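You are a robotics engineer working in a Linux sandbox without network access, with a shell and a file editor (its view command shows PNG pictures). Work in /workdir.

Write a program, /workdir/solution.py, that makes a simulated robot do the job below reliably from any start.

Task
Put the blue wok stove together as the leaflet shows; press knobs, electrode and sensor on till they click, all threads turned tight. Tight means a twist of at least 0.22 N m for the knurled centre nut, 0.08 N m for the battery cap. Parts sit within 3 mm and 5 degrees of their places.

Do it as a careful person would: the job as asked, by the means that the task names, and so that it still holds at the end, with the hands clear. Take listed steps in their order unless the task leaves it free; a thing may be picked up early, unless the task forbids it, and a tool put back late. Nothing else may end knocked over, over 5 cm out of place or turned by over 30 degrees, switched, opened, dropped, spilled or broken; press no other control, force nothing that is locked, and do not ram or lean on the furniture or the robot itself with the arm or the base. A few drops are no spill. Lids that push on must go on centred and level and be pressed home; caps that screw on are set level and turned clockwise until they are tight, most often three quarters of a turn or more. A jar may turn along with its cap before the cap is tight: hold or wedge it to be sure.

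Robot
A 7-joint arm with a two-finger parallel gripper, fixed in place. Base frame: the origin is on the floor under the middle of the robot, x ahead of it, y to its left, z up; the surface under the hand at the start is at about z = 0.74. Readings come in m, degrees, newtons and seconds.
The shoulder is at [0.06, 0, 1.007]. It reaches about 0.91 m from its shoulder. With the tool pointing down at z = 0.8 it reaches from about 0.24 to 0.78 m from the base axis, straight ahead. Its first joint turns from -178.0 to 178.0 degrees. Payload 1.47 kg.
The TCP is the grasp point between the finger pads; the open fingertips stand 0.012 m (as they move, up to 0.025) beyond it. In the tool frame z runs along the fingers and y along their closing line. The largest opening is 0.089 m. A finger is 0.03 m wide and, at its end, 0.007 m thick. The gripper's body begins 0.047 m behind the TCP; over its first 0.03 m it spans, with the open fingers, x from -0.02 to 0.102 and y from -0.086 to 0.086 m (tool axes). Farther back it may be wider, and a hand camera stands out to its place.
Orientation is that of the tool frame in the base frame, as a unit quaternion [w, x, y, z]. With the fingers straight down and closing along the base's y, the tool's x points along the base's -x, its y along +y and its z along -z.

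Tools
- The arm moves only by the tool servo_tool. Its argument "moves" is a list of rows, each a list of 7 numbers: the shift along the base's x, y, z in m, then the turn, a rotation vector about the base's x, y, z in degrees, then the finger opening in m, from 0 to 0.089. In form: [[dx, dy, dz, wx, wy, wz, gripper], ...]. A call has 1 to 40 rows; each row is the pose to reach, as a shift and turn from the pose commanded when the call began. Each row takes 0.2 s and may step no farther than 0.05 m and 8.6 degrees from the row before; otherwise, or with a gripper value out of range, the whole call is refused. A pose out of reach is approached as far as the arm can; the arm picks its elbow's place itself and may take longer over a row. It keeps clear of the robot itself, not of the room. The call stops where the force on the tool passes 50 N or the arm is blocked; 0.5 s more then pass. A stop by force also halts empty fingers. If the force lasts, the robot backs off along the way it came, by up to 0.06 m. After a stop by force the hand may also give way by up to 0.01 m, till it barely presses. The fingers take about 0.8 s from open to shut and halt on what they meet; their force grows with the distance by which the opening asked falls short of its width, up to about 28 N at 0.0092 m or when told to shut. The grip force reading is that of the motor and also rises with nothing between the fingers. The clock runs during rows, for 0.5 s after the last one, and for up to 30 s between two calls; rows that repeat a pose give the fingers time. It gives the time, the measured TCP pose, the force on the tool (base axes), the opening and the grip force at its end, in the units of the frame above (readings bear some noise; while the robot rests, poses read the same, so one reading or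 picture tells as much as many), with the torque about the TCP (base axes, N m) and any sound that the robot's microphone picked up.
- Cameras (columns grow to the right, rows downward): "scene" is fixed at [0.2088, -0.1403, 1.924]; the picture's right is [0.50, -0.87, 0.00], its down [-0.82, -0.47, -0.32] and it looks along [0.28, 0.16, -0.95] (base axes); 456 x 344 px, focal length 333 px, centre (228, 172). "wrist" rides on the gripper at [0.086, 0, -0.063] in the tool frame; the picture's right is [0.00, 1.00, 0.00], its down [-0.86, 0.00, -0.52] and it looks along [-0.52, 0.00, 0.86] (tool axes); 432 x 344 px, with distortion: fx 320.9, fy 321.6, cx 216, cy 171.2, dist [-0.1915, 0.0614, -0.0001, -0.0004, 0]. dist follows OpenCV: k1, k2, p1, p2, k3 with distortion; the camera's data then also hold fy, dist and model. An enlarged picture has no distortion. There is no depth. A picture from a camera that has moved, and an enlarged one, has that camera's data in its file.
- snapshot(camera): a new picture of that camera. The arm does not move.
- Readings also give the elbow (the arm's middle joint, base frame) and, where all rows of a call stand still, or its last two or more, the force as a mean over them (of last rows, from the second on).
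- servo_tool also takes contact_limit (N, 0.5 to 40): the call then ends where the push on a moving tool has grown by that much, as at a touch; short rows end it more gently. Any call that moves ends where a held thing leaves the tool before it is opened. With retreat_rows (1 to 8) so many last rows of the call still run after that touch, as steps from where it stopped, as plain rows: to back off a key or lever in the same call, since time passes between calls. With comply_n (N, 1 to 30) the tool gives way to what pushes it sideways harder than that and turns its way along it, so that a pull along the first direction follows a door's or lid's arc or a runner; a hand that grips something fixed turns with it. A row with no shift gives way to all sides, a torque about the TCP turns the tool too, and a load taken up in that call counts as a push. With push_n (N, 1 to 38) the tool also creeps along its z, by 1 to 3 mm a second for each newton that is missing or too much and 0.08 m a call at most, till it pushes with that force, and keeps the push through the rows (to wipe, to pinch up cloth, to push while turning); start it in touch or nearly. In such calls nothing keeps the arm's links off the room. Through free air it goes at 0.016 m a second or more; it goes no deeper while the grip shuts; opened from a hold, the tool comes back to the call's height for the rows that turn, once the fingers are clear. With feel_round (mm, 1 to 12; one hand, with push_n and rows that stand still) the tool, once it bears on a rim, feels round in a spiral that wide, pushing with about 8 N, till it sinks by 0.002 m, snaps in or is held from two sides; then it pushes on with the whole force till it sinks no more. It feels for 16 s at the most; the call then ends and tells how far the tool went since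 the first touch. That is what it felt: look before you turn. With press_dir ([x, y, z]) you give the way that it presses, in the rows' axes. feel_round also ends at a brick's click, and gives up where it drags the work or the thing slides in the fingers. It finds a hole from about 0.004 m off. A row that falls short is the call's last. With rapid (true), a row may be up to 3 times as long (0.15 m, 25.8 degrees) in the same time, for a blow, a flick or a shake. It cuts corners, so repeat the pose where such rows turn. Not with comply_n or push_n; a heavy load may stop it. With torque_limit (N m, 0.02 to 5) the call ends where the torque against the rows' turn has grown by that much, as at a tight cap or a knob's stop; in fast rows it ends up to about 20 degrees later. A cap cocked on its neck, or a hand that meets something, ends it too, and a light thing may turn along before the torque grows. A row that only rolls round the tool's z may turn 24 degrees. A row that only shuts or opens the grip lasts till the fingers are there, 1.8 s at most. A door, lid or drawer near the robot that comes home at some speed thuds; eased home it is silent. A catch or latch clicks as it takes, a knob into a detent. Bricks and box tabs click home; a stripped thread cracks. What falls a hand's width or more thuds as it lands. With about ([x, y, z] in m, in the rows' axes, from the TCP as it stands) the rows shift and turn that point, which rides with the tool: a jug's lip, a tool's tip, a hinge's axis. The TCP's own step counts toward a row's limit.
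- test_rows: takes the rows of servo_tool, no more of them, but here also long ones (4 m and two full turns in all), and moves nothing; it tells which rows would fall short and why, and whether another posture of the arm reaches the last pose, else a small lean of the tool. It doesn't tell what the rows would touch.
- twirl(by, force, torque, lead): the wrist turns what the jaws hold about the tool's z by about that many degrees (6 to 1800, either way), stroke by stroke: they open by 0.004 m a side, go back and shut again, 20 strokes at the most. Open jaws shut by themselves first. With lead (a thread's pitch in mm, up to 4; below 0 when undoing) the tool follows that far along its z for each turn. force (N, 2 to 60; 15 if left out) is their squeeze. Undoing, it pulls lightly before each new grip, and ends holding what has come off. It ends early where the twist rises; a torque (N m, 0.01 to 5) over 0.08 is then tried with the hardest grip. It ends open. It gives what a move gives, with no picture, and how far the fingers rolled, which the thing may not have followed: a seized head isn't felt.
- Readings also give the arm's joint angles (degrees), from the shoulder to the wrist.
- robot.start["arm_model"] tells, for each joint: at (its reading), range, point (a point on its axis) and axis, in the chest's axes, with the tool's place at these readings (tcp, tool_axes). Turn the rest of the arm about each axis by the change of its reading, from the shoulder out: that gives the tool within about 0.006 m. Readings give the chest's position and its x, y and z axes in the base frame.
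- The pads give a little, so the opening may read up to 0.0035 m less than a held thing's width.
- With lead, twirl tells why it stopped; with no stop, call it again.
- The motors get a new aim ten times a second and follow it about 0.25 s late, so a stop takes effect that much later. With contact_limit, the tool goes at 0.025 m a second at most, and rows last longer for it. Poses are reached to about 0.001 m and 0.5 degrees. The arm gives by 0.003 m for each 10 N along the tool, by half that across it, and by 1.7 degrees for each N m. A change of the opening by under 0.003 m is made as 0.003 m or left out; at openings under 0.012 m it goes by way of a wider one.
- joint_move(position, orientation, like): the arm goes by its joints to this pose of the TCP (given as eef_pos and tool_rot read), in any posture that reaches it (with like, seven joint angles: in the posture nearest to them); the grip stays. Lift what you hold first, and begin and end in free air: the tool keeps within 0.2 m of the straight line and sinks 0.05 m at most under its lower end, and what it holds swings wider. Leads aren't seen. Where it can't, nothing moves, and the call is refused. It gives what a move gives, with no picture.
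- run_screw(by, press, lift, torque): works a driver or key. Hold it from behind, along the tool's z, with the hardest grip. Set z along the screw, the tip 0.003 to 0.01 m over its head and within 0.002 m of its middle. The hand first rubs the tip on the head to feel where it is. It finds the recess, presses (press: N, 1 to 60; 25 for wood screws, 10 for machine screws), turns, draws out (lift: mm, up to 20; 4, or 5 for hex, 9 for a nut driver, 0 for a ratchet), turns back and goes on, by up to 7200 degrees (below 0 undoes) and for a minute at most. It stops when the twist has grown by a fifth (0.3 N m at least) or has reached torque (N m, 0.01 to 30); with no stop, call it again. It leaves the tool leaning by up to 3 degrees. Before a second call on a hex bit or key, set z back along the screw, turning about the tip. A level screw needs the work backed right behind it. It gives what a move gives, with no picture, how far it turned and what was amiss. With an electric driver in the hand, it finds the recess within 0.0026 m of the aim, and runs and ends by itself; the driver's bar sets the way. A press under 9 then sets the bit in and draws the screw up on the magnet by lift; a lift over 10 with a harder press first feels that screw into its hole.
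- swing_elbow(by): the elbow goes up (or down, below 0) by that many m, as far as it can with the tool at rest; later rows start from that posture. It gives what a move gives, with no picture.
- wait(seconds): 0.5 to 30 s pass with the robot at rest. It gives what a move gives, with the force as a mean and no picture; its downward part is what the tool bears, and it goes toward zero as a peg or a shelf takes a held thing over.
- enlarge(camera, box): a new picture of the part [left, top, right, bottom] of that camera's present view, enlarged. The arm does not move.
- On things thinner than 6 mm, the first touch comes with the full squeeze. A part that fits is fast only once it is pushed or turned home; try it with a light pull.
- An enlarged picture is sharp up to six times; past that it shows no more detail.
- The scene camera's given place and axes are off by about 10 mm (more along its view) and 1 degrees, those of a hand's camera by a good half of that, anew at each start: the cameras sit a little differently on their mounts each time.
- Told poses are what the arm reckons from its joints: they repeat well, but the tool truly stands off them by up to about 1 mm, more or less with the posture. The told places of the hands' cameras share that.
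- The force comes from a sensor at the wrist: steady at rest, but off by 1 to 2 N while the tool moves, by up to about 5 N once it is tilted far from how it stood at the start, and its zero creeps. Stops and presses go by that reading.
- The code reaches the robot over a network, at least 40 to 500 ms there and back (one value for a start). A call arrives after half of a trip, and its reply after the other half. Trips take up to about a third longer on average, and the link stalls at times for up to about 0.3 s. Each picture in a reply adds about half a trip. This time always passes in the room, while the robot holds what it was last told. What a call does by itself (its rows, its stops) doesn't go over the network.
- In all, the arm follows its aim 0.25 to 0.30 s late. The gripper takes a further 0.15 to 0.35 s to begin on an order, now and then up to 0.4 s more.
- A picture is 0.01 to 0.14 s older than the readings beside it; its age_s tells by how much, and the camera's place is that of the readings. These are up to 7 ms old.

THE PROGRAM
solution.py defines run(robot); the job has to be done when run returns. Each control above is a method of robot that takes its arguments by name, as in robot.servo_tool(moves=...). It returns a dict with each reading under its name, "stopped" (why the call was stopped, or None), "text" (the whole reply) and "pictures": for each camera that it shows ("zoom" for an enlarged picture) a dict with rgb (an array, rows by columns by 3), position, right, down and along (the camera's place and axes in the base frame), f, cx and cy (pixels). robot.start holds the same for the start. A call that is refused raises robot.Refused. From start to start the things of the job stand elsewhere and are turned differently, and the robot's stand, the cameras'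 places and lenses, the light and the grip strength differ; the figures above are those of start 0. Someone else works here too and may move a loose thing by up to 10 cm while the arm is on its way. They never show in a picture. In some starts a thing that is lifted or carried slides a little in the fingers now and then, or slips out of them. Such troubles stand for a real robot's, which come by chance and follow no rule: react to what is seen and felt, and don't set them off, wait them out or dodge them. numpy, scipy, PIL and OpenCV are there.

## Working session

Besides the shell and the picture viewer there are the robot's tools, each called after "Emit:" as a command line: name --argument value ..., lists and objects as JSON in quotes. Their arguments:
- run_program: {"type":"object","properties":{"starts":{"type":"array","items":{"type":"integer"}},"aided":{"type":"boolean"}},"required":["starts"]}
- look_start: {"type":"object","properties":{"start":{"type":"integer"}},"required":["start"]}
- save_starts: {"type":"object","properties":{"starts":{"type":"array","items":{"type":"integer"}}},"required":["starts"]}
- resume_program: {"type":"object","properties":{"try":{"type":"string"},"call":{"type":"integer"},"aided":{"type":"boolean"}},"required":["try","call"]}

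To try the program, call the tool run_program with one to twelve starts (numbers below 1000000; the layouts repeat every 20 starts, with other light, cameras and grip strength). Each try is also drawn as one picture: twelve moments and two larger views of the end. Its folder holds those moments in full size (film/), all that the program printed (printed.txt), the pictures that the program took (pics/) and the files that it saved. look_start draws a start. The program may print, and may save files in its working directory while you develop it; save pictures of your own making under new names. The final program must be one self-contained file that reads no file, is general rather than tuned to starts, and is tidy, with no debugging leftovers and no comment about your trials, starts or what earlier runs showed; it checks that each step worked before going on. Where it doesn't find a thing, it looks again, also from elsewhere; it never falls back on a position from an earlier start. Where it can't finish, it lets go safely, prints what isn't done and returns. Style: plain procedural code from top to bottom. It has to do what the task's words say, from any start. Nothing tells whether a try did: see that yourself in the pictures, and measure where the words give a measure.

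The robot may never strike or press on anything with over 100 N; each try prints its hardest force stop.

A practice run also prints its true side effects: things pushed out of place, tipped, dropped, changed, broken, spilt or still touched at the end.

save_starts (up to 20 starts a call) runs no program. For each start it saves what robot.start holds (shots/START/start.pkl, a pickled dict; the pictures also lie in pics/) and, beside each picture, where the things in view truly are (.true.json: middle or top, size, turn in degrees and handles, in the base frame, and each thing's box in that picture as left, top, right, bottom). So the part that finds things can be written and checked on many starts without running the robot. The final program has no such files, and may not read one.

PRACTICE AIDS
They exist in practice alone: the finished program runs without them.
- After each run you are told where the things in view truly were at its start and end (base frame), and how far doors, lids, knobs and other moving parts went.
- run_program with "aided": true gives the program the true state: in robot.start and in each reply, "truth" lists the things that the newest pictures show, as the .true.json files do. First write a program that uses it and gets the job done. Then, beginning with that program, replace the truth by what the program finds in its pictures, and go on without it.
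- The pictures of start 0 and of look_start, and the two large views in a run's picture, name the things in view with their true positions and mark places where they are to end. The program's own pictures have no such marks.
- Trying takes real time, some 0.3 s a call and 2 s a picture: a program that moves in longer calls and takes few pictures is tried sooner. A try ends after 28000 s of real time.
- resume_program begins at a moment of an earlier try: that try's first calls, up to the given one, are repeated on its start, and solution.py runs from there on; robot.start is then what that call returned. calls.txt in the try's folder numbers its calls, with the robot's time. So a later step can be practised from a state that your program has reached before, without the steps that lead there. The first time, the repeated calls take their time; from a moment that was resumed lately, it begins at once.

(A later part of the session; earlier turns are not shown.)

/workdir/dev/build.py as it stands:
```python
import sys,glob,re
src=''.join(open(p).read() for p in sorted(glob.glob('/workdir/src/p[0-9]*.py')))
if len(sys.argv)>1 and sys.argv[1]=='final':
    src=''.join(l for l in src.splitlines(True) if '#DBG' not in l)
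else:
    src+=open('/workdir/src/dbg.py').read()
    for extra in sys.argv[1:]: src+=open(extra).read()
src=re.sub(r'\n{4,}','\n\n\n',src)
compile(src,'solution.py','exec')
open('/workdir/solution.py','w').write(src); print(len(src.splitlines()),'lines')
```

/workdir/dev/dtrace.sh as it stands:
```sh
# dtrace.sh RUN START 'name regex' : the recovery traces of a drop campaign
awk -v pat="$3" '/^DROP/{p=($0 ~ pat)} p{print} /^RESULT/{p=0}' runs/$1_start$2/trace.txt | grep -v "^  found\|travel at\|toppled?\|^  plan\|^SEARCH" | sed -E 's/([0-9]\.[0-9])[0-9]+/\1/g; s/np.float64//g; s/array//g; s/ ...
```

```bash
cd /workdir && bash dev/dtrace.sh 054 16 'knob 3' | head -80; echo ------; bash dev/dtrace.sh 054 19 'knob 1' | head -80
```

```text
DROP knob 3 3 
 hover -0.4 2.6 0.  0.5 
 down -0.1 -0.3 -0.1 0.1 0.0 0.1  -0.3 -0.6 -0.3
 shut 32.0 -0.6 -0.6 -0.3
 held -1.0 1.1 0.4
 stove  0.2 -0.0 0.  0.6 3.0
 slide  0.1 -0.0 -0.1 -0.3 -0.2 -0.0 0.4 0.4 
 lowered 0. 0. 0. 0.3 0.2 13.0 -0.4 -0.4 -0.6
 slide  0.1 -0.0 -0.1 -0.3 -0.4 -0.0 0.4 0.4 
 lowered 0. 0. 0. 0.6 0.5 12.6 -0.6 -0.7 -0.4
 slide  0.2 -0.0 -0.2 -0.3 -0.6 -0.0 0.4 0.4 
 lowered -0.8 -1. 0.  0.0 0.1 12.9 -0.9 -0.6 -0.6
 slide  0.2 -0.0 -0.2 -0.3 -0.6 -0.0 0.4 0.4 
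 lowered 0.8 1. 0.  0.7 0.5 12.4 -0.5 -0.4 -0.3
 slide  0.2 -0.0 -0.2 -0.3 -0.8 -0.0 0.4 0.4 
 lowered  1. -0.8 0.  1.2 1.0 13.7 -0.7 -0.6 -0.5
 slide  0.0 -0.0 -0.0 -0.1 -0.1 -0.0 0.4 0.4 
 lowered -1. 0.8 0.  0.7 0.1 12.9 -0.6 -0.6 -0.8
 slide -0. -0.0 -0.0 -0.1 -0.3 -0.  0.4 0.4 
 lowered -1.7 -2. 0.   0.1 -0.  12.8 -1.1 -0.6 -0.7
 slide  0.0 0.0 -0.0 -0.0 -0.3 -0.  0.4 0.4 
 lowered 1.7 2. 0.  1. 0.4 12.8 -0.8 -0.7 -0.6
 slide  0.0 0. -0.1 -0.1 -1.2 -0.0 0.4 0.4 
 lowered  2. -1.7 0.  1.5 0.4 13.0 -0.9 -0.3 0.3
 slide  0.1 0. -0.1 -0.1 -0.7 -0.0 0.5 0.5 
 lowered -2. 1.7 0.   0.8 -0.0 12.8 -0.6 -0.7 -0.5
 slide  0.1 0.0 -0.1 -0.1 -0.8 -0.0 0.4 0.4 
 lowered -2.5 -3. 0.  1.2 0.5 13.2 -0.6 -0.7 -0.9
 slide  0. -0.0 -0.0 -0.0 -0.0 -0.  0.4 0.4 
 lowered 2.5 3. 0.  0.8 0.2  12.8 -0.6 -0.5 -0.7
 slide  0.2 0.0 -0.1 -0.0 -2.2 -0.0 0.4 0.4 
 lowered  3. -2.5 0.  1.9 0.1 12.8 -1.1 -0.7 0.3
 slide  0.0 -0.0 -0.0 -0.1 -0.6 -0.0 0.5 0.5 
 lowered -3. 2.5 0.  1.3 0.0 12.6 -0.5 -0.7 -0.8
 slide  0.0 -0.0 -0.0 -0.2 -0.5 -0.0 0.5 0.5 
 WAY OUT knob 3 919 inf False
 LOST knob 3  284.6 -387.7 761.7 
 hover -0.9 2.2 0.  0.5 
 down  0.0 0.2 -0.2 0.4 -0.3 0.  -0.8 -0.5 -0.7
 shut 32.0 -0.8 -0.4 -0.7
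 held -0.8 0.9 0.3
 stove  0.4 -0.1 -0.0 0.6 3.4
 slide -0.0 0.0 -0.0 -0.1 -0.1 -0.0 0.4 0.4 
 lowered 0. 0. 0.  0.3 -0.0 13.2 -0.7 -0.5 -0.2
 slide -0.0 0.0 -0.0 -0.1 -0.4 -0.0 0.4 0.4 
 lowered 0. 0. 0.  0.3 -0.5 12.9 -0.2 -0.4 -1.1
 slide  0.0 0.0 -0.1 -0.0 -0.6 0.  0.4 0.4 
 lowered -0.8 -1. 0.  0.2 0.7 12.5 -0.8 -0.3 0.1
 slide  0.0 0.0 -0.1 -0.0 -0.8 -0.  0.4 0.4 
 lowered 0.8 1. 0.  0.7 0.2  12.9 -0.8 -0.4 0.1
 slide  0.0 -0.0 -0.0 -0.1 -0.7 -0.0 0.4 0.4 
 lowered  1. -0.8 0.  0.3 0.1 12.8 -0.7 -0.6 0. 
 slide  0.0 -0.0 -0.0 -0.0 -0.7 0.  0.4 0.4 
 lowered -1. 0.8 0.  0.5 0.0 12.7 -0.8 -0.4 0.2
 slide  0.1 -0.0 -0.1 -0.1 -0.9 -0.  0.4 0.4 
 lowered -1.7 -2. 0.  0.5 0.3 13.4 -0.9 -0.6 -0.1
 slide -0.0 0.0 0.0 -0.0 -0.1 -0.  0.4 0.4 
 lowered 1.7 2. 0.  0.9 0.4 12.7 -0.8 -0.6 -0.5
 slide  0.1 0.0 -0.1 0. -1.4 0.  0.5 0.5 
 lowered  2. -1.7 0.  0.5 0.6 12.7 -0.9 -0.4 -0.3
 slide  0.0 -0.0 -0.0 -0.0 -0.2 -0.  0.5 0.5 
 lowered -2. 1.7 0.  0.7 0.0 13.2 -1. -0.3 0.2
 slide  0.0 -0.0 -0.0 -0.0 -0.4 -0.  0.4 0.4 
 lowered -2.5 -3. 0.  0.9 0.5 12.9 -0.5 -0.7 -0.2
 slide  0.0 -0. -0.0 -0.0 -0.4 -0.  0.4 0.4 
 lowered 2.5 3. 0.  0.7 0.5 12.4 -1. -0.7 -0.5
 slide  0.2 0.0 -0.2 -0.0 -2.2 -0.  0.5 0.5 
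 lowered  3. -2.5 0.  0.7 0.4 12.9 -0.3 -0.5 -0.8
 slide  0.0 -0.0 -0.0 -0.0 -0.2 -0.  0.5 0.5 
 lowered -3. 2.5 0.  1.0 0.1 12.7 -0.7 -0.3 -0.3
 slide -0. -0.0 -0.0 -0.1 -0.2 -0.0 0.5 0.6 
 WAY OUT knob 3 908 inf False
 LOST knob 3  286.6 -389.6 761.7 
 hover -0.9 2.7 0.  0.5 
 down -0.3 -0.0 -0.0 -0.1 0.0 0.  -0.4 -0.4 -0.5
 shut 32.0 -0.3 -0.6 -0.2
 held -1.4 0.8 0.3
 stove  0.2 0.0 -0.  0.6 3.1
 slide  0.2 -0.1 -0.3 -0.4 -0.2 -0.0 0.4 0.4 
 lowered 0. 0. 0.  0.9 -0.0 13.0 -0.4 -0.7 -0.5
------
DROP knob 1 3 TRUE  114.3 -536.6 0.1 tilt 0 z 0, 22 407., 330., 11., 180,  502., -378., 11., 0,  520., -207., 11., 0
 hover -1.4 -1.9 0.  0.6 TRUE 2.7 2.3 0.1 tilt 180 z 0, 22
 down  0.1 0.3 -0.4 0.1 0.0 -0.0  0.3 0.6 -0.2
 shut 32.4  0.2 0.6 -0.1
 held -0.9 -0.8 0.3
 stove  0.1 -0.3 -0.  0.6 2.6
 slide -0.3 0.0 0.2 0.3 -0.3 0.0 0.5 0.5 TRUE 4.5 0.7 0.3 tilt 180 z 82, 104
 lowered 0. 0. 0. 0.4 0.0 13.3 0.5 0.7 0. 
 slide -0.1 0.0 0.1 0.2 -0.4 0.  0.5 0.5 TRUE  4.9 0.3 -0.2 tilt 180 z 63, 85
 lowered 0. 0. 0. 0.8 0.3 12.9 0. 0.7 0.6
 slide -0.1 -0.0 0.0 0.0 -0.5 -0.0 0.5 0.5 TRUE  5.2 0.5 -0.0 tilt 180 z 63, 86
 lowered 1.3 0.1 0.  -0.0 0.5 12.5 -0.2 0.4 0.6
 slide -0.1 -0.0 0.0 0.1 -0.6 0.0 0.5 0.5 TRUE  4.7 0.4 -0.  tilt 179 z 64, 86
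 lowered -1.3 -0.1 0.  0.4 0.0 12.7 -0.1 1. 0.5
 slide -0.1 0.0 0.0 0.2 -1.0 0.0 0.5 0.5 TRUE 4.7 0.3 0.2 tilt 179 z 64, 86
 lowered -0.1 1.3 0.   1.0 -0.  12.8 -0.7 0.7 1.5
 slide  0.0 -0.0 -0.0 0.1 -0.1 0.  0.5 0.5 TRUE 5.1 0.3 0.2 tilt 180 z 64, 86
 lowered  0.1 -1.3 0.  0.2 0.4 13.1 -0.1 0.8 0.3
 slide  0.0 -0.0 -0.0 -0.0 -0.4 -0.0 0.5 0.5 TRUE  4.8 0.1 -0.0 tilt 180 z 63, 86
 lowered 2.6 0.2 0.   0.2 -0.0 13.2 0.1 0.6 0.6
 slide  0.0 -0.1 -0.1 -0.2 -0.1 -0.0 0.5 0.5 TRUE 4.7 0.6 0.1 tilt 180 z 63, 85
 lowered -2.6 -0.2 0.   0.7 -0.0 12.7 -0.2 0.5 0.5
 slide  0.0 -0.1 -0.1 -0.1 -0.4 -0.0 0.6 0.5 TRUE 5.3 0.8 0.5 tilt 180 z 64, 86
 lowered -0.2 2.6 0.   1.2 -0.0 12.4 0.1 0.8 0.8
 slide  0.0 -0.1 -0.1 -0.3 -0.4 -0.0 0.5 0.5 TRUE 4.6 0.9 0.1 tilt 179 z 64, 87
 lowered  0.2 -2.6 0.  0.5 0.3 12.7 0. 0.8 0.7
 slide  0.0 -0.1 -0.1 -0.3 -0.5 -0.0 0.6 0.6 TRUE 5.1 0.9 0.5 tilt 179 z 64, 86
 lowered 3.9 0.3 0.  1.4 0.3 12.6 -0.1 0.9 0.9
 slide  0.0 -0.0 -0.2 0.0 -1.1 0.  0.5 0.5 TRUE 5.4 0.4 0.3 tilt 179 z 64, 86
 lowered -3.9 -0.3 0.  0.7 0.3 12.3 -0.1 0.8 0.4
 slide  0.1 -0.0 -0.1 -0.2 -1.0 -0.0 0.5 0.6 TRUE 4.4 1.0 0.2 tilt 179 z 64, 86
 lowered -0.3 3.9 0.  1.4 1.0 12.7  0.3 0.5 -0.3
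 slide -0.0 -0.0 0.0 -0.3 0.1 -0.0 0.5 0.5 TRUE 4.3 0.4 0.5 tilt 180 z 64, 86
 lowered  0.3 -3.9 0.  0.6 0.6  12.1  0.1 0.5 -0.2
 slide -0.0 0.0 -0.0 0.0 0.1 0.  0.5 0.5 TRUE 4.4 3.8 0.0 tilt 177 z 27, 52
 WAY OUT knob 1 1093 inf False
 LOST knob 1 404.3 327.6 761.7 409., 331., 11., 180,  502., -378., 11., 0,  520., -207., 11., 0
 hover -1.7 -1.5 0.  0.6 TRUE 3.0 2.5 0.1 tilt 180 z 0, 22
 down -0.9 0.1 0.2 0.3 -0.1 -0.1  0.1 0.7 -0.3
 shut 32.0  0. 0.7 -0.1
 held -0.8 -0.7 0.3
 stove -0.0 -0.3 -0.  0.6 2.5
 slide -0.2 -0.1 0.1 -0.0 -0.0 -0.0 0.5 0.5 TRUE 4.5 0.6 0.1 tilt 179 z 83, 105
 lowered 0. 0. 0.  0.9 -0.4  13.1 -0.3 0.4 0.4
 slide -0.1 -0.1 0. -0.0 -0.0 -0.0 0.5 0.5 TRUE 4.1 0.5 0.4 tilt 179 z 63, 86
 lowered 0. 0. 0.  0.0 -0.0 12.8 -0.3 0.4 0.7
 slide -0.1 -0.1 -0.0 -0. -0.2 -0.0 0.5 0.5 TRUE  4.1 0.8 -0.1 tilt 179 z 64, 86
 lowered 1.3 0.1 0.   0.4 -0.7 13.1  0.1 0.5 -0.5
 slide -0.1 -0.0 0.0 0.2 -0.5 0.0 0.5 0.5 TRUE 4.6 0.8 0.3 tilt 179 z 63, 86
 lowered -1.3 -0.1 0.   0.4 -0.1 12.9  0. 0.6 -0.3
 slide -0.1 -0.1 0.0 0.1 -0.5 0.  0.6 0.6 TRUE 4.1 1.0 0.1 tilt 179 z 64, 86
 lowered -0.1 1.3 0.  0.5 0.3 12.9 -0.5 0.8 0.8
 slide -0.1 -0.1 0.0 0.1 -0.5 0.  0.6 0.6 TRUE  4.6 0.8 -0.3 tilt 179 z 63, 86
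 lowered  0.1 -1.3 0.   0.2 -0.4  12.8 0. 0.5 0.1
 slide -0.2 -0.1 0.0 -0.0 -0.7 -0.0 0.5 0.5 TRUE 4.1 0.7 0.2 tilt 179 z 64, 86
 lowered 2.6 0.2 0.   1.1 -0.3 12.7 -0.1 0.7 -0.3
 slide -0.1 -0.1 -0.0 -0.0 -0.6 -0.0 0.5 0.5 TRUE 4.7 0.4 0.0 tilt 179 z 64, 87
 lowered -2.6 -0.2 0.   1.0 -0.2 12.5 -0.5 0.5 0.3
 slide -0.1 -0.1 0.0 0.0 -0.7 -0.0 0.6 0.6 TRUE 4.8 0.9 0.3  tilt 179 z 64, 86
 lowered -0.2 2.6 0.   0.9 -1.  12.8 -0.6 0.8 0.5
 slide -0.1 -0.1 -0. -0.0 -0.6 -0.0 0.6 0.6 TRUE 4.3 0.5 0.1 tilt 179 z 64, 86
 lowered  0.2 -2.6 0.   0.7 -0.5 12.9 -0.4 0.6 -0.4
 slide -0.1 -0.1 -0.0 0. -0.7 -0.0 0.6 0.6 TRUE 4.5 0.7 0.0 tilt 179 z 64, 87
 lowered 3.9 0.4 0.   0.0 -0.1 12.7 -0.4 0.7 0.7
 slide -0.1 -0.1 -0.0 -0.1 -0.8 -0.0 0.5 0.5 TRUE 4.7 0.3 0.0 tilt 178 z 63, 87
 lowered -3.9 -0.4 0.  1.3 0.2 12.9 -0.1 0.6 -0.1
 slide  0.1 -0.0 -0.1 -0.0 -0.3 -0.  0.6 0.6 TRUE 4.7 0.7 0.2 tilt 179 z 64, 86
 lowered -0.4 3.9 0.  0.7 0.6 12.9 -0.6 0.8 1.6
 slide  0.0 -0.0 -0.0 -0.1 -0.2 -0.  0.5 0.5 TRUE 4.8 0.7 0.3 tilt 179 z 64, 86
 lowered  0.4 -3.9 0.  0.5 0.5 13.1  0. 0.7 -0.3
 slide  0.0 0.0 -0.0 0.1 -0.3 0.0 0.5 0.5 TRUE 3.6 3.8 0.6  tilt 178 z 28, 51
 WAY OUT knob 1 1096 inf False
 LOST knob 1 405.9 328.4 761.7 410., 332., 11., 180,  502., -378., 11., 0,  520., -207., 11., 0
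 hover -1.6 -1.9 0.  0.6 TRUE 2.4 2. 0.1 tilt 180 z 0, 22
 down -0.0 -0.4 0.1 0.0 0.2 0.2 -0.1 0.6 -0.6
 shut 32.0 -0.2 0.6 -0.5
 held -1.4 -0.0 0.3
 stove  0.0 -0.0 -0.  0.6 2.5
 slide -0.2 -0.0 0.2 0.1 -1.2 0.0 0.5 0.4 TRUE 5.0 0.1 0.1 tilt 180 z 82, 104
 lowered 0. 0. 0. 1.3 0.3 12.7 -0.3 0.7 -0.7
```

```bash
cd /workdir && python3 dev/build.py final && python3 dev/lint.py 100; wc -l solution.py; sed -n 1,700p solution.py
```

```text
2368 lines
undefined set()
state never read set() never set set()
2368 solution.py
"""Puts the blue wok stove together as its leaflet shows.

Everything is measured with the wrist camera, by fitting models of the parts to its pictures.
Lengths are in mm and angles in degrees; a pose is a 4 x 4 matrix in the robot's base frame.
"""
from types import SimpleNamespace

import cv2
import numpy as np
from scipy.ndimage import gaussian_filter
from scipy.optimize import least_squares
from scipy.spatial import cKDTree
from scipy.spatial.transform import Rotation

TABLE = 740.0


# ---------------------------------------------------------------------------------------------
# Poses
# ---------------------------------------------------------------------------------------------

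def turn(vector):
    """The rotation matrix of a rotation vector."""
    return Rotation.from_rotvec(vector, degrees=True).as_matrix()


def turn_between(a, b):
    """The rotation vector that takes the axes of pose a to those of pose b."""
    return Rotation.from_matrix(b[:3, :3] @ a[:3, :3].T).as_rotvec(degrees=True)


def pose(place=(0, 0, 0), yaw=0.0, axes=np.eye(3)):
    """A pose at a place, with the given axes turned by yaw about the vertical."""
    matrix = np.eye(4)
    matrix[:3, :3] = turn([0, 0, yaw]) @ axes
    matrix[:3, 3] = place
    return matrix


def step(change):
    """The pose that shifts by change[:3] and turns by the rotation vector change[3:]."""
    return pose(change[:3], axes=turn(change[3:]))


def raised(frame, height):
    return pose((0, 0, height)) @ frame


def inverse(frame):
    return np.linalg.inv(frame)


def apply(frame, points):
    return np.asarray(points, float) @ frame[:3, :3].T + frame[:3, 3]


def length(vectors):
    return np.linalg.norm(vectors, axis=-1)


def wrap(angle):
    return (angle + 180) % 360 - 180


def heading(vector):
    return float(np.degrees(np.arctan2(vector[1], vector[0])))


def towards(angle):
    return np.array([np.cos(np.radians(angle)), np.sin(np.radians(angle)), 0.0])


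def tilt(frame):
    """The angle between a pose's z axis and the vertical."""
    return float(np.degrees(np.arccos(np.clip(frame[2, 2], -1, 1))))


def grid(*ranges):
    """Every combination of the given values, one to a row."""
    return np.stack(np.meshgrid(*ranges, indexing="ij"), -1).reshape(-1, len(ranges)).astype(float)


def spread(half, spacing):
    """Evenly spaced values from -half to half, with zero among them."""
    count = int(round(half / spacing))
    return np.arange(-count, count + 1) * spacing


# ---------------------------------------------------------------------------------------------
# Shapes: every thing is made of turned and extruded solids
# ---------------------------------------------------------------------------------------------

WOOD, BLUE, BRASS, BRIGHT, GREY, BLACK, RED, ORANGE, GREEN, PINE, LIT_GREEN = range(11)
MIRROR = -1
CELLS_PER_MM = 4
FLAT = np.array([[1.0, 0, 0], [0, 0, -1], [0, 1, 0]])


def section_map(outline):
    """A bitmap of what lies well inside an outline, and the place of its first cell."""
    corner = outline.min(0) - 1
    cells = (outline - corner) * CELLS_PER_MM
    bitmap = np.zeros(np.ceil(cells.max(0)[::-1]).astype(int) + 5, np.uint8)
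    cv2.fillPoly(bitmap, [np.round(cells).astype(np.int32)], 1)
    return cv2.erode(bitmap, np.ones((5, 5), np.uint8)) > 0, corner


def sides_of(outline):
    """Start, end and outward normal of each side of an anticlockwise outline, and whether the
    side begins at a sharp corner."""
    ends = np.roll(outline, -1, 0)
    along = (ends - outline) / length(ends - outline)[:, None]
    sharp = (along * np.roll(along, 1, 0)).sum(1) < np.cos(np.radians(28))
    return zip(outline, ends, along[:, ::-1] * [1, -1], sharp)


def points_between(a, b, spacing):
    count = max(1, round(float(length(b - a)) / spacing))
    return a + (b - a) * ((np.arange(count) + 0.5) / count)[:, None]


def circle(radius, height, count):
    """Points on a level circle round the z axis, and the outward direction at each."""
    out = np.array([towards(angle) for angle in (np.arange(count) + 0.5) * 360 / count])
    return out * radius + [0, 0, height], out


def turned(section, x=0.0, y=0.0):
    """A solid of revolution. Its section lists radius, height and the paint of the next side."""
    outline = np.array([corner[:2] for corner in section], float)
    edges, skin, walls = [], [], []
    for (a, b, normal, sharp), (_, _, paint) in zip(sides_of(outline), section):
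        if max(a[0], b[0]) == 0:
            continue
        if sharp and a[0] > 1:
            points, out = circle(a[0], a[1], max(12, round(8 * a[0] ** 0.5)))
            edges += [[*p, -o[1], o[0], 0] for p, o in zip(points, out)]
        if normal[0] > 0.05:
            walls += [[*p, *normal] for p in points_between(a, b, 2.5)]
        for radius, height in points_between(a, b, 6):
            points, out = circle(radius, height, max(8, round(radius * 0.8)))
            skin += [[*p, *(o[:2] * normal[0]), normal[1], paint] for p, o in zip(points, out)]
    return solid(pose((x, y, 0)), outline, None, edges, skin, walls)


def extruded(outline, thickness, paint, frame=np.eye(4), crisp=True):
    """A plate whose outline lies in the x-z plane of a frame; soft edges are not modelled."""
    outline = np.array(outline, float)
    half = thickness / 2
    edges, skin = [], []
    for a, b, normal, sharp in sides_of(outline):
        across = points_between(np.array([-half]), np.array([half]), 5)[:, 0]
        edges += [[u, y, v, -normal[1], 0, normal[0]]
                  for u, v in points_between(a, b, 3) for y in (-half, half)]
        edges += [[a[0], y, a[1], 0, 1, 0] for y in across if sharp]
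        skin += [[u, y, v, normal[0], 0, normal[1], paint]
                 for u, v in points_between(a, b, 6) for y in across]
    spacing = 5 if np.ptp(outline, axis=0).max() < 120 else 10
    for u, v in grid(*[np.arange(low + spacing / 2, high, spacing)
                       for low, high in zip(outline.min(0), outline.max(0))]):
        if cv2.pointPolygonTest(outline.astype(np.float32), (u, v), True) > 1.5:
            skin += [[u, side * half, v, 0, side, 0, paint] for side in (-1, 1)]
    return solid(frame, outline, half, edges if crisp else [], skin, [])


def solid(frame, outline, half, edges, skin, walls):
    bitmap, corner = section_map(outline)
    edges, skin = np.reshape(edges, (-1, 6)), np.reshape(skin, (-1, 7))
    for rows in (edges, skin):
        rows[:, :3], rows[:, 3:6] = apply(frame, rows[:, :3]), rows[:, 3:6] @ frame[:3, :3].T
    middle = (skin[:, :3].min(0) + skin[:, :3].max(0)) / 2
    return SimpleNamespace(frame=frame, bitmap=bitmap, corner=corner, half=half, edges=edges,
                           skin=skin, walls=np.reshape(walls, (-1, 4)), middle=middle,
                           radius=length(skin[:, :3] - middle).max() + 4)


def slab(x, y, z, paint, frame=np.eye(4), crisp=True, rounding=0.0):
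    """A level block that spans the given ranges, with its upright corners rounded."""
    outline = [(cx + rounding * towards(angle)[0], cy + rounding * towards(angle)[1])
               for quarter, (cx, cy) in enumerate([
                   (x[1] - rounding, -y[0] - rounding), (x[0] + rounding, -y[0] - rounding),
                   (x[0] + rounding, -y[1] + rounding), (x[1] - rounding, -y[1] + rounding)])
               for angle in 90 * quarter + np.linspace(0, 90, 5 if rounding else 1)]
    return extruded(outline, z[1] - z[0], paint, frame @ pose((0, 0, np.mean(z)), axes=FLAT), crisp)


def shape(*solids):
    """A thing made of solids, without the edges and skin that lie inside one of them."""
    edges = np.vstack([s.edges for s in solids])
    skin = np.vstack([s.skin for s in solids])
    covered = np.zeros(len(skin), bool)
    for s in solids:
        covered |= inside(s, skin[:, :3] + skin[:, 3:6])
    skin = skin[~covered]
    hull = np.vstack([skin[:, :3], edges[:, :3]])
    return SimpleNamespace(solids=solids, edges=edges, skin=skin, hull=hull,
                           middle=(hull.min(0) + hull.max(0)) / 2, height=hull[:, 2].max(),
                           radius=length(hull[:, :2]).max())


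def inside(body, points):
    """Which of the points, given in the frame of its thing, lie inside a solid."""
    x, y, z = np.moveaxis(apply(inverse(body.frame), points), -1, 0)
    u = np.hypot(x, y) if body.half is None else x
    rows, columns = body.bitmap.shape
    hit = body.bitmap[
        np.clip(np.round((z - body.corner[1]) * CELLS_PER_MM), 0, rows - 1).astype(int),
        np.clip(np.round((u - body.corner[0]) * CELLS_PER_MM), 0, columns - 1).astype(int)]
    return hit if body.half is None else hit & (np.abs(y) < body.half - 0.4)


def on_its_side(form, wall_paint):
    """A round thing as it looks when toppled: its rims are faint, and shiny walls catch light."""
    edges, skin = form.edges[length(form.edges[:, :2]) > 5][::2], form.skin.copy()
    skin[skin[:, 6] == MIRROR, 6] = wall_paint
    return SimpleNamespace(**{**vars(form), "edges": edges, "skin": skin})


def probe_shape(paint):
    return shape(turned([(0, 0, MIRROR), (3, 0, MIRROR), (3, 11, paint), (6.5, 11, paint),
                         (6.5, 42, paint), (4, 46, MIRROR), (1.5, 46, MIRROR), (1.5, 56, MIRROR),
                         (0, 56, MIRROR)]))


def ring_shape(inner, outer, height, chamfer):
    return shape(turned([(inner, 0, BRASS), (outer, 0, MIRROR), (outer, height - chamfer, BRASS),
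                         (outer - chamfer, height, BRASS), (inner, height, MIRROR)]))


SOCKETS = {"electrode": (0, 78), "sensor": (0, -78)}
VALVES = [(-155, 85), (-155, 29), (-155, -27)]
TUBE = (-155, -86)
SLOTS = [pose(114 * towards(angle), angle) for angle in (45, -45, 135, -135)]


def stove_shape():
    """The stove's origin is on the table under its stud; x points to its back."""
    solids = [
        slab((-187, 120), (-120, 120), (0, 40), BLUE, crisp=False, rounding=22),
        turned([(0, 39, BLACK), (92.7, 39, BLACK), (92.7, 45.5, BLACK), (0, 45.5, BLACK)]),
        turned([(0, 44, MIRROR), (8, 44, MIRROR), (8, 90, MIRROR), (6, 93, MIRROR),
                (6, 101, MIRROR), (5, 103.4, BRASS), (0, 103.4, BRASS)]),
        turned([(8.75, 39, BLACK), (10.85, 39, BLACK), (10.85, 72, BLACK), (8.75, 72, BLACK)],
               *TUBE)]
    for (x, y), paint in zip(SOCKETS.values(), (BRIGHT, ORANGE)):
        solids.append(turned([(4.1, 44, paint), (9, 44, paint), (9, 63.5, paint),
                              (4.1, 63.5, MIRROR)], x, y))
    for x, y in VALVES:
        solids.append(turned([(0, 39, MIRROR), (9, 39, MIRROR), (9, 46, BRASS), (3, 46, MIRROR),
                              (3, 58, MIRROR), (2, 60, BRASS), (0, 60, BRASS)], x, y))
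    for slot in SLOTS:
        block = slab((-14.7, 14.7), (-7.7, 7.7), (39, 66), BLUE, slot)
        mouth = slab((-12.1, 12.1), (-5.05, 5.05), (65, 66), BLUE, slot).edges
        block.edges = np.vstack([block.edges, mouth[mouth[:, 2] > 65.9]])
        block.skin[block.skin[:, 5] > 0.5, 6] = MIRROR
        solids.append(block)
    return shape(*solids)


def leaflet_shape():
    """A folded card; its origin is the middle of its front foot and x points to its back."""
    outline = [(-212, 0), (212, 0), (212, 315), (-212, 315)]
    front = extruded(outline, 1, BRIGHT, step([0, 0, 0, 0, 30, 0]) @ pose(yaw=90))
    front.skin[front.skin[:, 2] > 70, 6] = MIRROR
    back = extruded(outline, 1, MIRROR, step([315, 0, 0, 0, -30, 0]) @ pose(yaw=90), crisp=False)
    return shape(front, back)


RACK_PLACES = [pose((0, y, 12)) for y in (-54, -18, 18, 54)]
HOLDER_PLACES = [pose((x, 0, 8)) for x in (-50, 0, 50)]

SHAPES = {
    "stove": stove_shape(),
    "pan": shape(turned([(8.75, 0, BRIGHT), (65.8, 0, MIRROR), (65.8, 17.6, BRIGHT),
                         (62.3, 18, MIRROR), (62.3, 3.2, BRIGHT), (8.75, 3.2, MIRROR)])),
    "collar": shape(turned([(10.25, 0, BRIGHT), (15, 0, MIRROR), (15, 17.1, BRIGHT),
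                            (14.2, 18, BRIGHT), (10.25, 18, MIRROR)])),
    "burner": shape(turned([(8.5, 0, GREY), (60.75, 0, GREY), (60.75, 11, GREY), (45.5, 11, GREY),
                            (45.5, 15, GREY), (17.75, 15, GREY), (17.75, 27.7, GREY),
                            (8.5, 28, MIRROR)])),
    "nut": shape(turned([(0, 0, BRASS), (16.8, 0, MIRROR), (16.8, 13, BRASS), (16.25, 14, BRASS),
                         (11, 14, MIRROR), (11, 19.5, BRASS), (9.5, 21, BRASS), (0, 21, BRASS)])),
    "small ring": ring_shape(19, 28, 20, 0.8),
    "large ring": ring_shape(47, 61, 26, 0.8),
    "burner cap": shape(turned([(0, 0, BLACK), (21, 0, BLACK), (21, 13, BLACK), (12, 15, BLACK),
                                (0, 16, BLACK)])),
    "electrode": probe_shape(BRIGHT),
    "sensor": probe_shape(ORANGE),
    "shield": shape(turned([(93.5, 0, BLUE), (97.6, 0, BLUE), (97.6, 59.7, BLUE),
                            (93.5, 60, BLUE)])),
    "support": shape(extruded([(-10, 0), (10, 0), (10, 77.5), (27, 95.5), (27, 101), (24, 102.7),
                               (10, 100), (-10, 98), (-57.5, 88.5), (-60.5, 86), (-60.5, 82.7),
                               (-57.5, 80.7), (-10, 78.5)], 6, BLACK)),
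    "battery": shape(turned([(0, 0, BRIGHT), (7, 0, GREEN), (7, 34, MIRROR), (7, 49, BRIGHT),
                             (0, 50, BRIGHT)])),
    "battery cap": shape(turned([(0, 0, BLACK), (14.8, 0, BLACK), (14.8, 31, BLACK),
                                 (11, 34, BLACK), (0, 34, BLACK)])),
    "knob": shape(turned([(0, 0, RED), (16.7, 0, RED), (16.7, 18.5, RED), (16, 19.7, RED),
                          (8, 21.5, RED), (0, 22, RED)])),
    "leaflet": leaflet_shape(),
    "holder": shape(slab((-71, 71), (-21.5, 21.5), (0, 19), PINE, rounding=5)),
    "rack": shape(slab((-71, 27), (-67, 67), (0, 12), PINE),
                  *[slab((-14.7, 14.7), (-7.7, 7.7), (-1, 22), PINE, place, crisp=False)
                    for place in RACK_PLACES]),
}


# The round parts that can come to rest on their sides, and the paint that their walls then show.
TOPPLING = {"electrode": MIRROR, "sensor": MIRROR, "battery": MIRROR, "battery cap": BLACK,
            "collar": BRIGHT, "nut": BRASS, "knob": RED}
SHAPES.update({f"lying {kind}": on_its_side(SHAPES[kind], paint)
               for kind, paint in TOPPLING.items()})

# A support that has fallen flat is held by its leg, and so counts as a kind of its own.
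FALLEN = "fallen support"
SHAPES[FALLEN] = SHAPES["lying support"] = SHAPES["support"]

# ---------------------------------------------------------------------------------------------
# The hand, as a few boxes in the tool frame
# ---------------------------------------------------------------------------------------------

CAMERA_MOUNT = pose((86.17, 0, -63.18),
                    axes=np.array([[0, -0.85582, -0.51728], [1, 0, 0], [0, -0.51728, 0.85582]]))


def fingertips(opening):
    """How far the fingertips stand beyond the TCP."""
    return float(np.sqrt(55 ** 2 - (opening / 2 - 8.95) ** 2) - 30.04)
< truncated lines 333-409 >
...= cv2.GaussianBlur(rgb, (0, 0), 0.9)
    dx, dy = (cv2.Sobel(soft, cv2.CV_32F, *order) / 8 for order in ((1, 0), (0, 1)))
    xx, yy, xy = (cv2.GaussianBlur((a * b).sum(2), (0, 0), 1.0)
                  for a, b in ((dx, dx), (dy, dy), (dx, dy)))
    noise = float(np.sqrt(np.percentile(xx + yy, 30)))
    grain = np.dstack([xx - yy, 2 * xy]) / (xx + yy + (2.5 + 2 * noise) ** 2)[..., None]
    return SimpleNamespace(told=told, camera=told @ calibration, f=picture["f"], soft=soft,
                           centre=np.array([picture["cx"], picture["cy"]]) - 0.5, grain=grain,
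                           size=np.array(rgb.shape[1::-1]), noise=noise,
                           paints=paint_odds(soft, wood), hand=told @ inverse(CAMERA_MOUNT),
                           opening=picture.get("opening"))


def project(shot, points):
    seen = apply(inverse(shot.camera), points)
    return seen[..., :2] / np.maximum(seen[..., 2:], 1) * shot.f + shot.centre


def in_picture(shot, pixels, margin=3):
    return ((pixels > margin) & (pixels < shot.size - 1 - margin)).all(-1)


def sample(image, pixels):
    """The values of an image at an array (rows, columns, 2) of places."""
    places = np.clip(pixels, -10, 2000).astype(np.float32)
    return np.concatenate([cv2.remap(image, places[i:i + 30000], None, cv2.INTER_LINEAR,
                                     borderMode=cv2.BORDER_REPLICATE)
                           for i in range(0, len(places), 30000)])


def behind_fingers(shot, points):
    to_tool = inverse(shot.hand)
    eye, ends = apply(to_tool, shot.camera[:3, 3]), apply(to_tool, points)
    boxes = finger_boxes(shot.opening) + [[-1.5, -1, -1.5], [1.5, 1, 1.5]]
    rays = np.where(np.abs(ends - eye) < 1e-6, 1e-6, ends - eye)
    cuts = (boxes - eye) / rays[:, None, None]
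    enter, leave = cuts.min(2).max(-1), cuts.max(2).min(-1)
    return ((enter < leave) & (enter < 1) & (leave > 0)).any(1)


def visible(shot, points, things):
    """Which of the points the picture shows, with the fingers and the things in the way."""
    shown = in_picture(shot, project(shot, points)) & ~behind_fingers(shot, points)
    for form, frame in things:
        to_thing = inverse(frame)
        starts = apply(to_thing, points)
        rays = apply(to_thing, shot.camera[:3, 3]) - starts
        ranges = length(rays)
        rays /= ranges[:, None]
        for body in form.solids:
            nearest = ((body.middle - starts) * rays).sum(1)
            miss = length(starts + rays * np.clip(nearest, 0, ranges)[:, None] - body.middle)
            near = np.flatnonzero(shown & (miss < body.radius))
            if len(near):
                along = np.maximum(nearest[near] - body.radius, 1.2)[:, None] + np.arange(
                    0, 2 * body.radius, 1.5 if body.radius < 110 else 4)
                hit = inside(body, starts[near, None] + rays[near, None] * along[..., None])
                shown[near] = ~(hit & (along < ranges[near, None])).any(1)
    return shown


def outlines(form, eye):
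    """Points and tangents where the turned walls of a thing curve away from an eye."""
    found = [np.zeros((0, 6))]
    for body in form.solids:
        radius, height, out, up = body.walls.T
        offset = eye - body.frame[:3, 3]
        cosine = (radius - up / out * (offset[2] - height)) / max(length(offset[:2]), 1e-6)
        for side in (-1, 1):
            angle = np.arctan2(offset[1], offset[0]) + side * np.arccos(np.clip(cosine, -1, 1))
            c, s = np.cos(angle), np.sin(angle)
            points = np.c_[radius * c, radius * s, height] + body.frame[:3, 3]
            found.append(np.c_[points, -up * c, -up * s, out][np.abs(cosine) < 0.9])
    return np.vstack(found)


def seen_edges(shot, form, frame, others):
    """The edge points of a thing that a picture shows, and their normals in the picture."""
    edges = np.vstack([form.edges, outlines(form, apply(inverse(frame), shot.camera[:3, 3]))])
    points = apply(frame, edges[:, :3])
    tangents = project(shot, points + 0.1 * edges[:, 3:] @ frame[:3, :3].T) - project(shot, points)
    shown = visible(shot, points, [(form, frame), *others]) & (length(tangents) > 1e-3)
    tangents = tangents[shown] / length(tangents[shown])[:, None]
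    return points[shown], tangents[:, ::-1] * [1, -1]


def seen_skin(shot, form, frame, others, most=150):
    """Some painted points of a thing that a picture shows, and their paints."""
    points, normals = apply(frame, form.skin[:, :3]), form.skin[:, 3:6] @ frame[:3, :3].T
    rays = shot.camera[:3, 3] - points
    facing = np.flatnonzero((form.skin[:, 6] != MIRROR) & in_picture(shot, project(shot, points))
                            & ((rays * normals).sum(1) > 0.25 * length(rays)))
    facing = facing[some(len(facing), most)]
    facing = facing[visible(shot, points[facing], [(form, frame), *others])]
    return points[facing], form.skin[facing, 6].astype(int)


def some(count, most):
    """At most so many indices, spread evenly but not regularly over a range."""
    return np.sort(np.argsort(np.arange(count) * 0.6180339887 % 1)[:most])


def edge_peaks(shot, pixels, normals, reach):
    """Offsets and strengths of the picture's edges along the normals through some pixels."""
    offsets = np.arange(-reach - 1, reach + 1.01, 0.5)
    lines = pixels[:, None] + normals[:, None] * offsets[:, None]
    aside = (normals[:, ::-1] * [1.2, -1.2])[:, None]
    profile = sum(sample(shot.soft, lines + k * aside) for k in (-1, 0, 1)) / 3
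    slope = length(profile[:, 2:] - profile[:, :-2])
    before, here, after = slope[:, :-2], slope[:, 1:-1], slope[:, 2:]
    bend = np.minimum(before - 2 * here + after, -1e-6)
    strength = here ** 2 / (here ** 2 + (3 + 3 * shot.noise) ** 2)
    return (offsets[2:-2] + np.clip(0.25 * (before - after) / bend, -0.5, 0.5),
            np.where((here >= before) & (here > after), strength ** 2, 0))


def pixel_rates(shot, points, normals, frame):
    """How fast points cross their edges in a picture as they move by each step of a frame."""
    seen = apply(inverse(shot.camera), points)
    push = np.c_[normals, -(normals * seen[:, :2]).sum(1) / seen[:, 2]] * shot.f / seen[:, 2:]
    push = push @ shot.camera[:3, :3].T @ frame[:3, :3]
    return np.c_[push, np.radians(np.cross(apply(inverse(frame), points), push))]


def fit(form, frame, shots, freedom, others=(), pivot=None, reaches=(5, 3, 2), camera_freedom=0):
    """Move a thing until its edges lie on those of the pictures.

    `freedom` tells how far it may be expected to shift along and turn about the axes of `pivot`.
    With `camera_freedom` the camera is moved on its mount as well.
    """
    pivot = frame if pivot is None else pivot
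    scale = np.r_[freedom, np.zeros(6) + camera_freedom]
    total = np.zeros(12)
    for reach in reaches:
        rates, offsets, strengths = [], [], []
        for shot in shots:
            points, normals = seen_edges(shot, form, frame, others)
            if len(points):
                where, strength = edge_peaks(shot, project(shot, points), normals, reach)
                rates.append(np.c_[pixel_rates(shot, points, normals, pivot),
                                   -pixel_rates(shot, points, normals, shot.camera)] * scale)
                offsets.append(where)
                strengths.append(strength)
        if not rates:
            break
        rates, offsets, strengths = np.vstack(rates), np.vstack(offsets), np.vstack(strengths)
        change = np.zeros(12)
        for blur in np.repeat(np.geomspace(reach * 0.6, max(0.7, reach * 0.3), 4), 3):
            weights = strengths * np.exp(-0.5 * ((offsets - (rates @ change)[:, None]) / blur) ** 2)
            targets = (weights * offsets).sum(1) / (weights.sum(1) + 1e-9)
            trust = weights.sum(1) / (weights.sum(1) + 0.25) / 4
            change = np.linalg.solve((rates.T * trust) @ rates + np.eye(12),
                                     rates.T @ (trust * targets) - total)
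        total += change
        moved = pivot @ step((change * scale)[:6])
        frame, pivot = moved @ inverse(pivot) @ frame, moved
        for shot in shots if np.any(camera_freedom) else ():
            shot.camera = shot.camera @ step((change * scale)[6:])
    return frame


def agreement(form, frame, shots, others=(), shifts=np.zeros((1, 3))):
    """How well the pictures show a thing's edges and paint, from 0 to 1, for each shift of it."""
    edge_sum, paint_sum = np.zeros((2, len(shifts)))
    edge_count = paint_count = 0
    for shot in shots:
        points, normals = seen_edges(shot, form, frame, others)
        if len(points):
            chosen = some(len(points), 160)
            pixels = project(shot, points[chosen] + shifts[:, None])
            nx, ny = normals[chosen].T
            along = (sample(shot.grain, pixels) * np.c_[nx * nx - ny * ny, 2 * nx * ny]).sum(-1)
            edge_sum += (along * in_picture(shot, pixels)).mean(1) * len(points)
            edge_count += len(points)
        points, paints = seen_skin(shot, form, frame, others)
        if len(points):
            u, v = np.moveaxis(np.clip(np.round(project(shot, points + shifts[:, None])),
                                       0, shot.size - 1).astype(int), -1, 0)
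            paint_sum += shot.paints[paints, v, u].sum(1) / 255
            paint_count += len(points)
    edges = np.maximum(edge_sum / (edge_count + 4), 0)
    return edges * (0.25 + 0.75 * (paint_sum + 1) / (paint_count + 2))


def best_pose(form, frames, shots, others, shifts):
    """Of some poses, each tried with all the shifts, the one that agrees best."""
    scores = np.array([agreement(form, frame, shots, others, shifts) for frame in frames])
    which, shift = np.unravel_index(scores.argmax(), scores.shape)
    return pose(shifts[shift]) @ frames[which]


def showing(shots, form, frame):
    """Those of the pictures that have some of a thing in them."""
    points = apply(frame, form.hull[some(len(form.hull), 40)])
    return [shot for shot in shots if in_picture(shot, project(shot, points)).any()]


def settle(form, frame, shots, others, half, spacing, yaws=(0,)):
    """The best pose of a resting thing within `half` of a guess, and its agreement."""
    shots = showing(shots, form, frame)
    place = apply(frame, form.middle)
    turned_frames = [pose(place, yaw) @ pose(-place) @ frame for yaw in yaws]
    shifts = grid(spread(half, spacing), spread(half, spacing), [0])
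    frame = best_pose(form, turned_frames, shots, others, shifts)
    frame = fit(form, frame, shots, (4, 4, 0, 0, 0, 3 * (len(yaws) > 1)), others,
                pose(apply(frame, form.middle)))
    return frame, float(agreement(form, frame, shots, others)[0])


# ---------------------------------------------------------------------------------------------
# Searching the table
# ---------------------------------------------------------------------------------------------

MAP_CORNER = np.array([-600.0, -1000.0])
MAP_SPAN = np.array([1700.0, 2000.0])


def clear_of_fingers(shot):
    mask = np.ones(shot.size[::-1], np.uint8)
    for box in finger_boxes(shot.opening):
        pixels = project(shot, apply(shot.hand, grid(*box.T)))
        cv2.fillConvexPoly(mask, cv2.convexHull(np.clip(pixels, -9999, 9999).astype(np.int32)), 0)
    return mask


def paint_map(shots, paint, height, cell):
    """A map of where some picture shows a paint, if that paint lies at the given height."""
    size = tuple(int(n) for n in MAP_SPAN / cell)
    found = np.zeros(size[::-1], np.uint8)
    for shot in shots:
        corners = shot.camera[:2, 3] + grid((0, 50), (0, 50))
        pixels = project(shot, np.c_[corners, np.full(4, height)])
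        cells = (corners - MAP_CORNER) / cell
        warp = cv2.getPerspectiveTransform(np.float32(pixels), np.float32(cells))
        seen = cv2.warpPerspective(shot.paints[paint] * clear_of_fingers(shot), warp, size)
        found = np.maximum(found, seen)
    return found.astype(np.float32) / 255


def stamp(cells, size):
    """A kernel that sums a map over some offsets from its middle."""
    kernel = np.zeros((2 * size + 1, 2 * size + 1), np.float32)
    u, v = np.round(cells[:, :2]).astype(int).T + size
    np.add.at(kernel, (v, u), 1)
    return kernel


def best_matches(terms, cell, yaws, count, centre, within):
    """Level poses near a centre at which the sum of some maps' means over some points peaks."""
    size = int(max(length(points[:, :2]).max() for _, points in terms) / cell) + 2
    best, best_yaws = np.full((2, *terms[0][0].shape), -np.inf, np.float32)
    for yaw in yaws:
        to_cells = turn([0, 0, -yaw])[:2, :2] / cell
        score = sum(cv2.filter2D(found, -1, stamp(points[:, :2] @ to_cells, size)) / len(points)
                    for found, points in terms)
        best_yaws[score > best] = yaw
        best = np.maximum(best, score)
    best = cv2.GaussianBlur(best, (0, 0), 1)
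    places = np.dstack(np.indices(best.shape)[::-1]) * cell + MAP_CORNER
    best[length(places - centre[:2]) > within] = 0
    poses = []
    while len(poses) < count and best.max() > 0.3:
        v, u = np.unravel_index(best.argmax(), best.shape)
        poses.append(pose((*places[v, u], 0), float(best_yaws[v, u])))
        cv2.circle(best, (int(u), int(v)), min(size - 3, 16), 0, -1)
    return poses


def likely_poses(form, rest, yaws, shots, count, centre, within):
    """Poses near a centre at which the paints suggest a thing that rests like `rest`."""
    cell = 2.0 if len(yaws) == 1 or form.radius < 65 else 4.0
    rest = pose((*-apply(rest, form.middle)[:2], 0)) @ rest
    tops = form.skin[(form.skin[:, 3:6] @ rest[2, :3] > 0.5) & (form.skin[:, 6] != MIRROR)]
    points = apply(rest, tops[:, :3])
    layers = np.c_[tops[:, 6], np.round(points[:, 2] / 12)]
    terms, own_paint = [], 0
    for layer in np.unique(layers, axis=0):
        among = (layers == layer).all(1)
        found = paint_map(shots, int(layer[0]), points[among, 2].mean(), cell) * among.mean()
        terms.append((found, points[among]))
        own_paint = own_paint + found

    hull = apply(rest, form.hull)
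    size = int((length(hull[:, :2]).max() + 14) / cell)
    gaps = cv2.distanceTransform(np.uint8(stamp(hull / cell, size) == 0), cv2.DIST_L2, 5) * cell
    border = (np.argwhere((gaps > 7) & (gaps < 12))[:, ::-1] - size) * cell
    terms.append((0.4 * (paint_map(shots, WOOD, TABLE, cell) - own_paint), border))
    return [place @ rest for place in best_matches(terms, cell, yaws, count, centre, within)]


def likely_leaflet_poses(shots, yaws, centre, within):
    """The leaflet's foot is a stretch where the wood ends at something pale."""
    wood = paint_map(shots, WOOD, TABLE, 4)
    pale = np.maximum(paint_map(shots, BRIGHT, TABLE, 4), paint_map(shots, GREY, TABLE, 4))
    terms = [(0.5 * wood, grid((-4, -8, -12, -16), spread(208, 4))),
             (0.5 * (pale - wood), grid((4, 8, 12, 16), spread(208, 4))),
```

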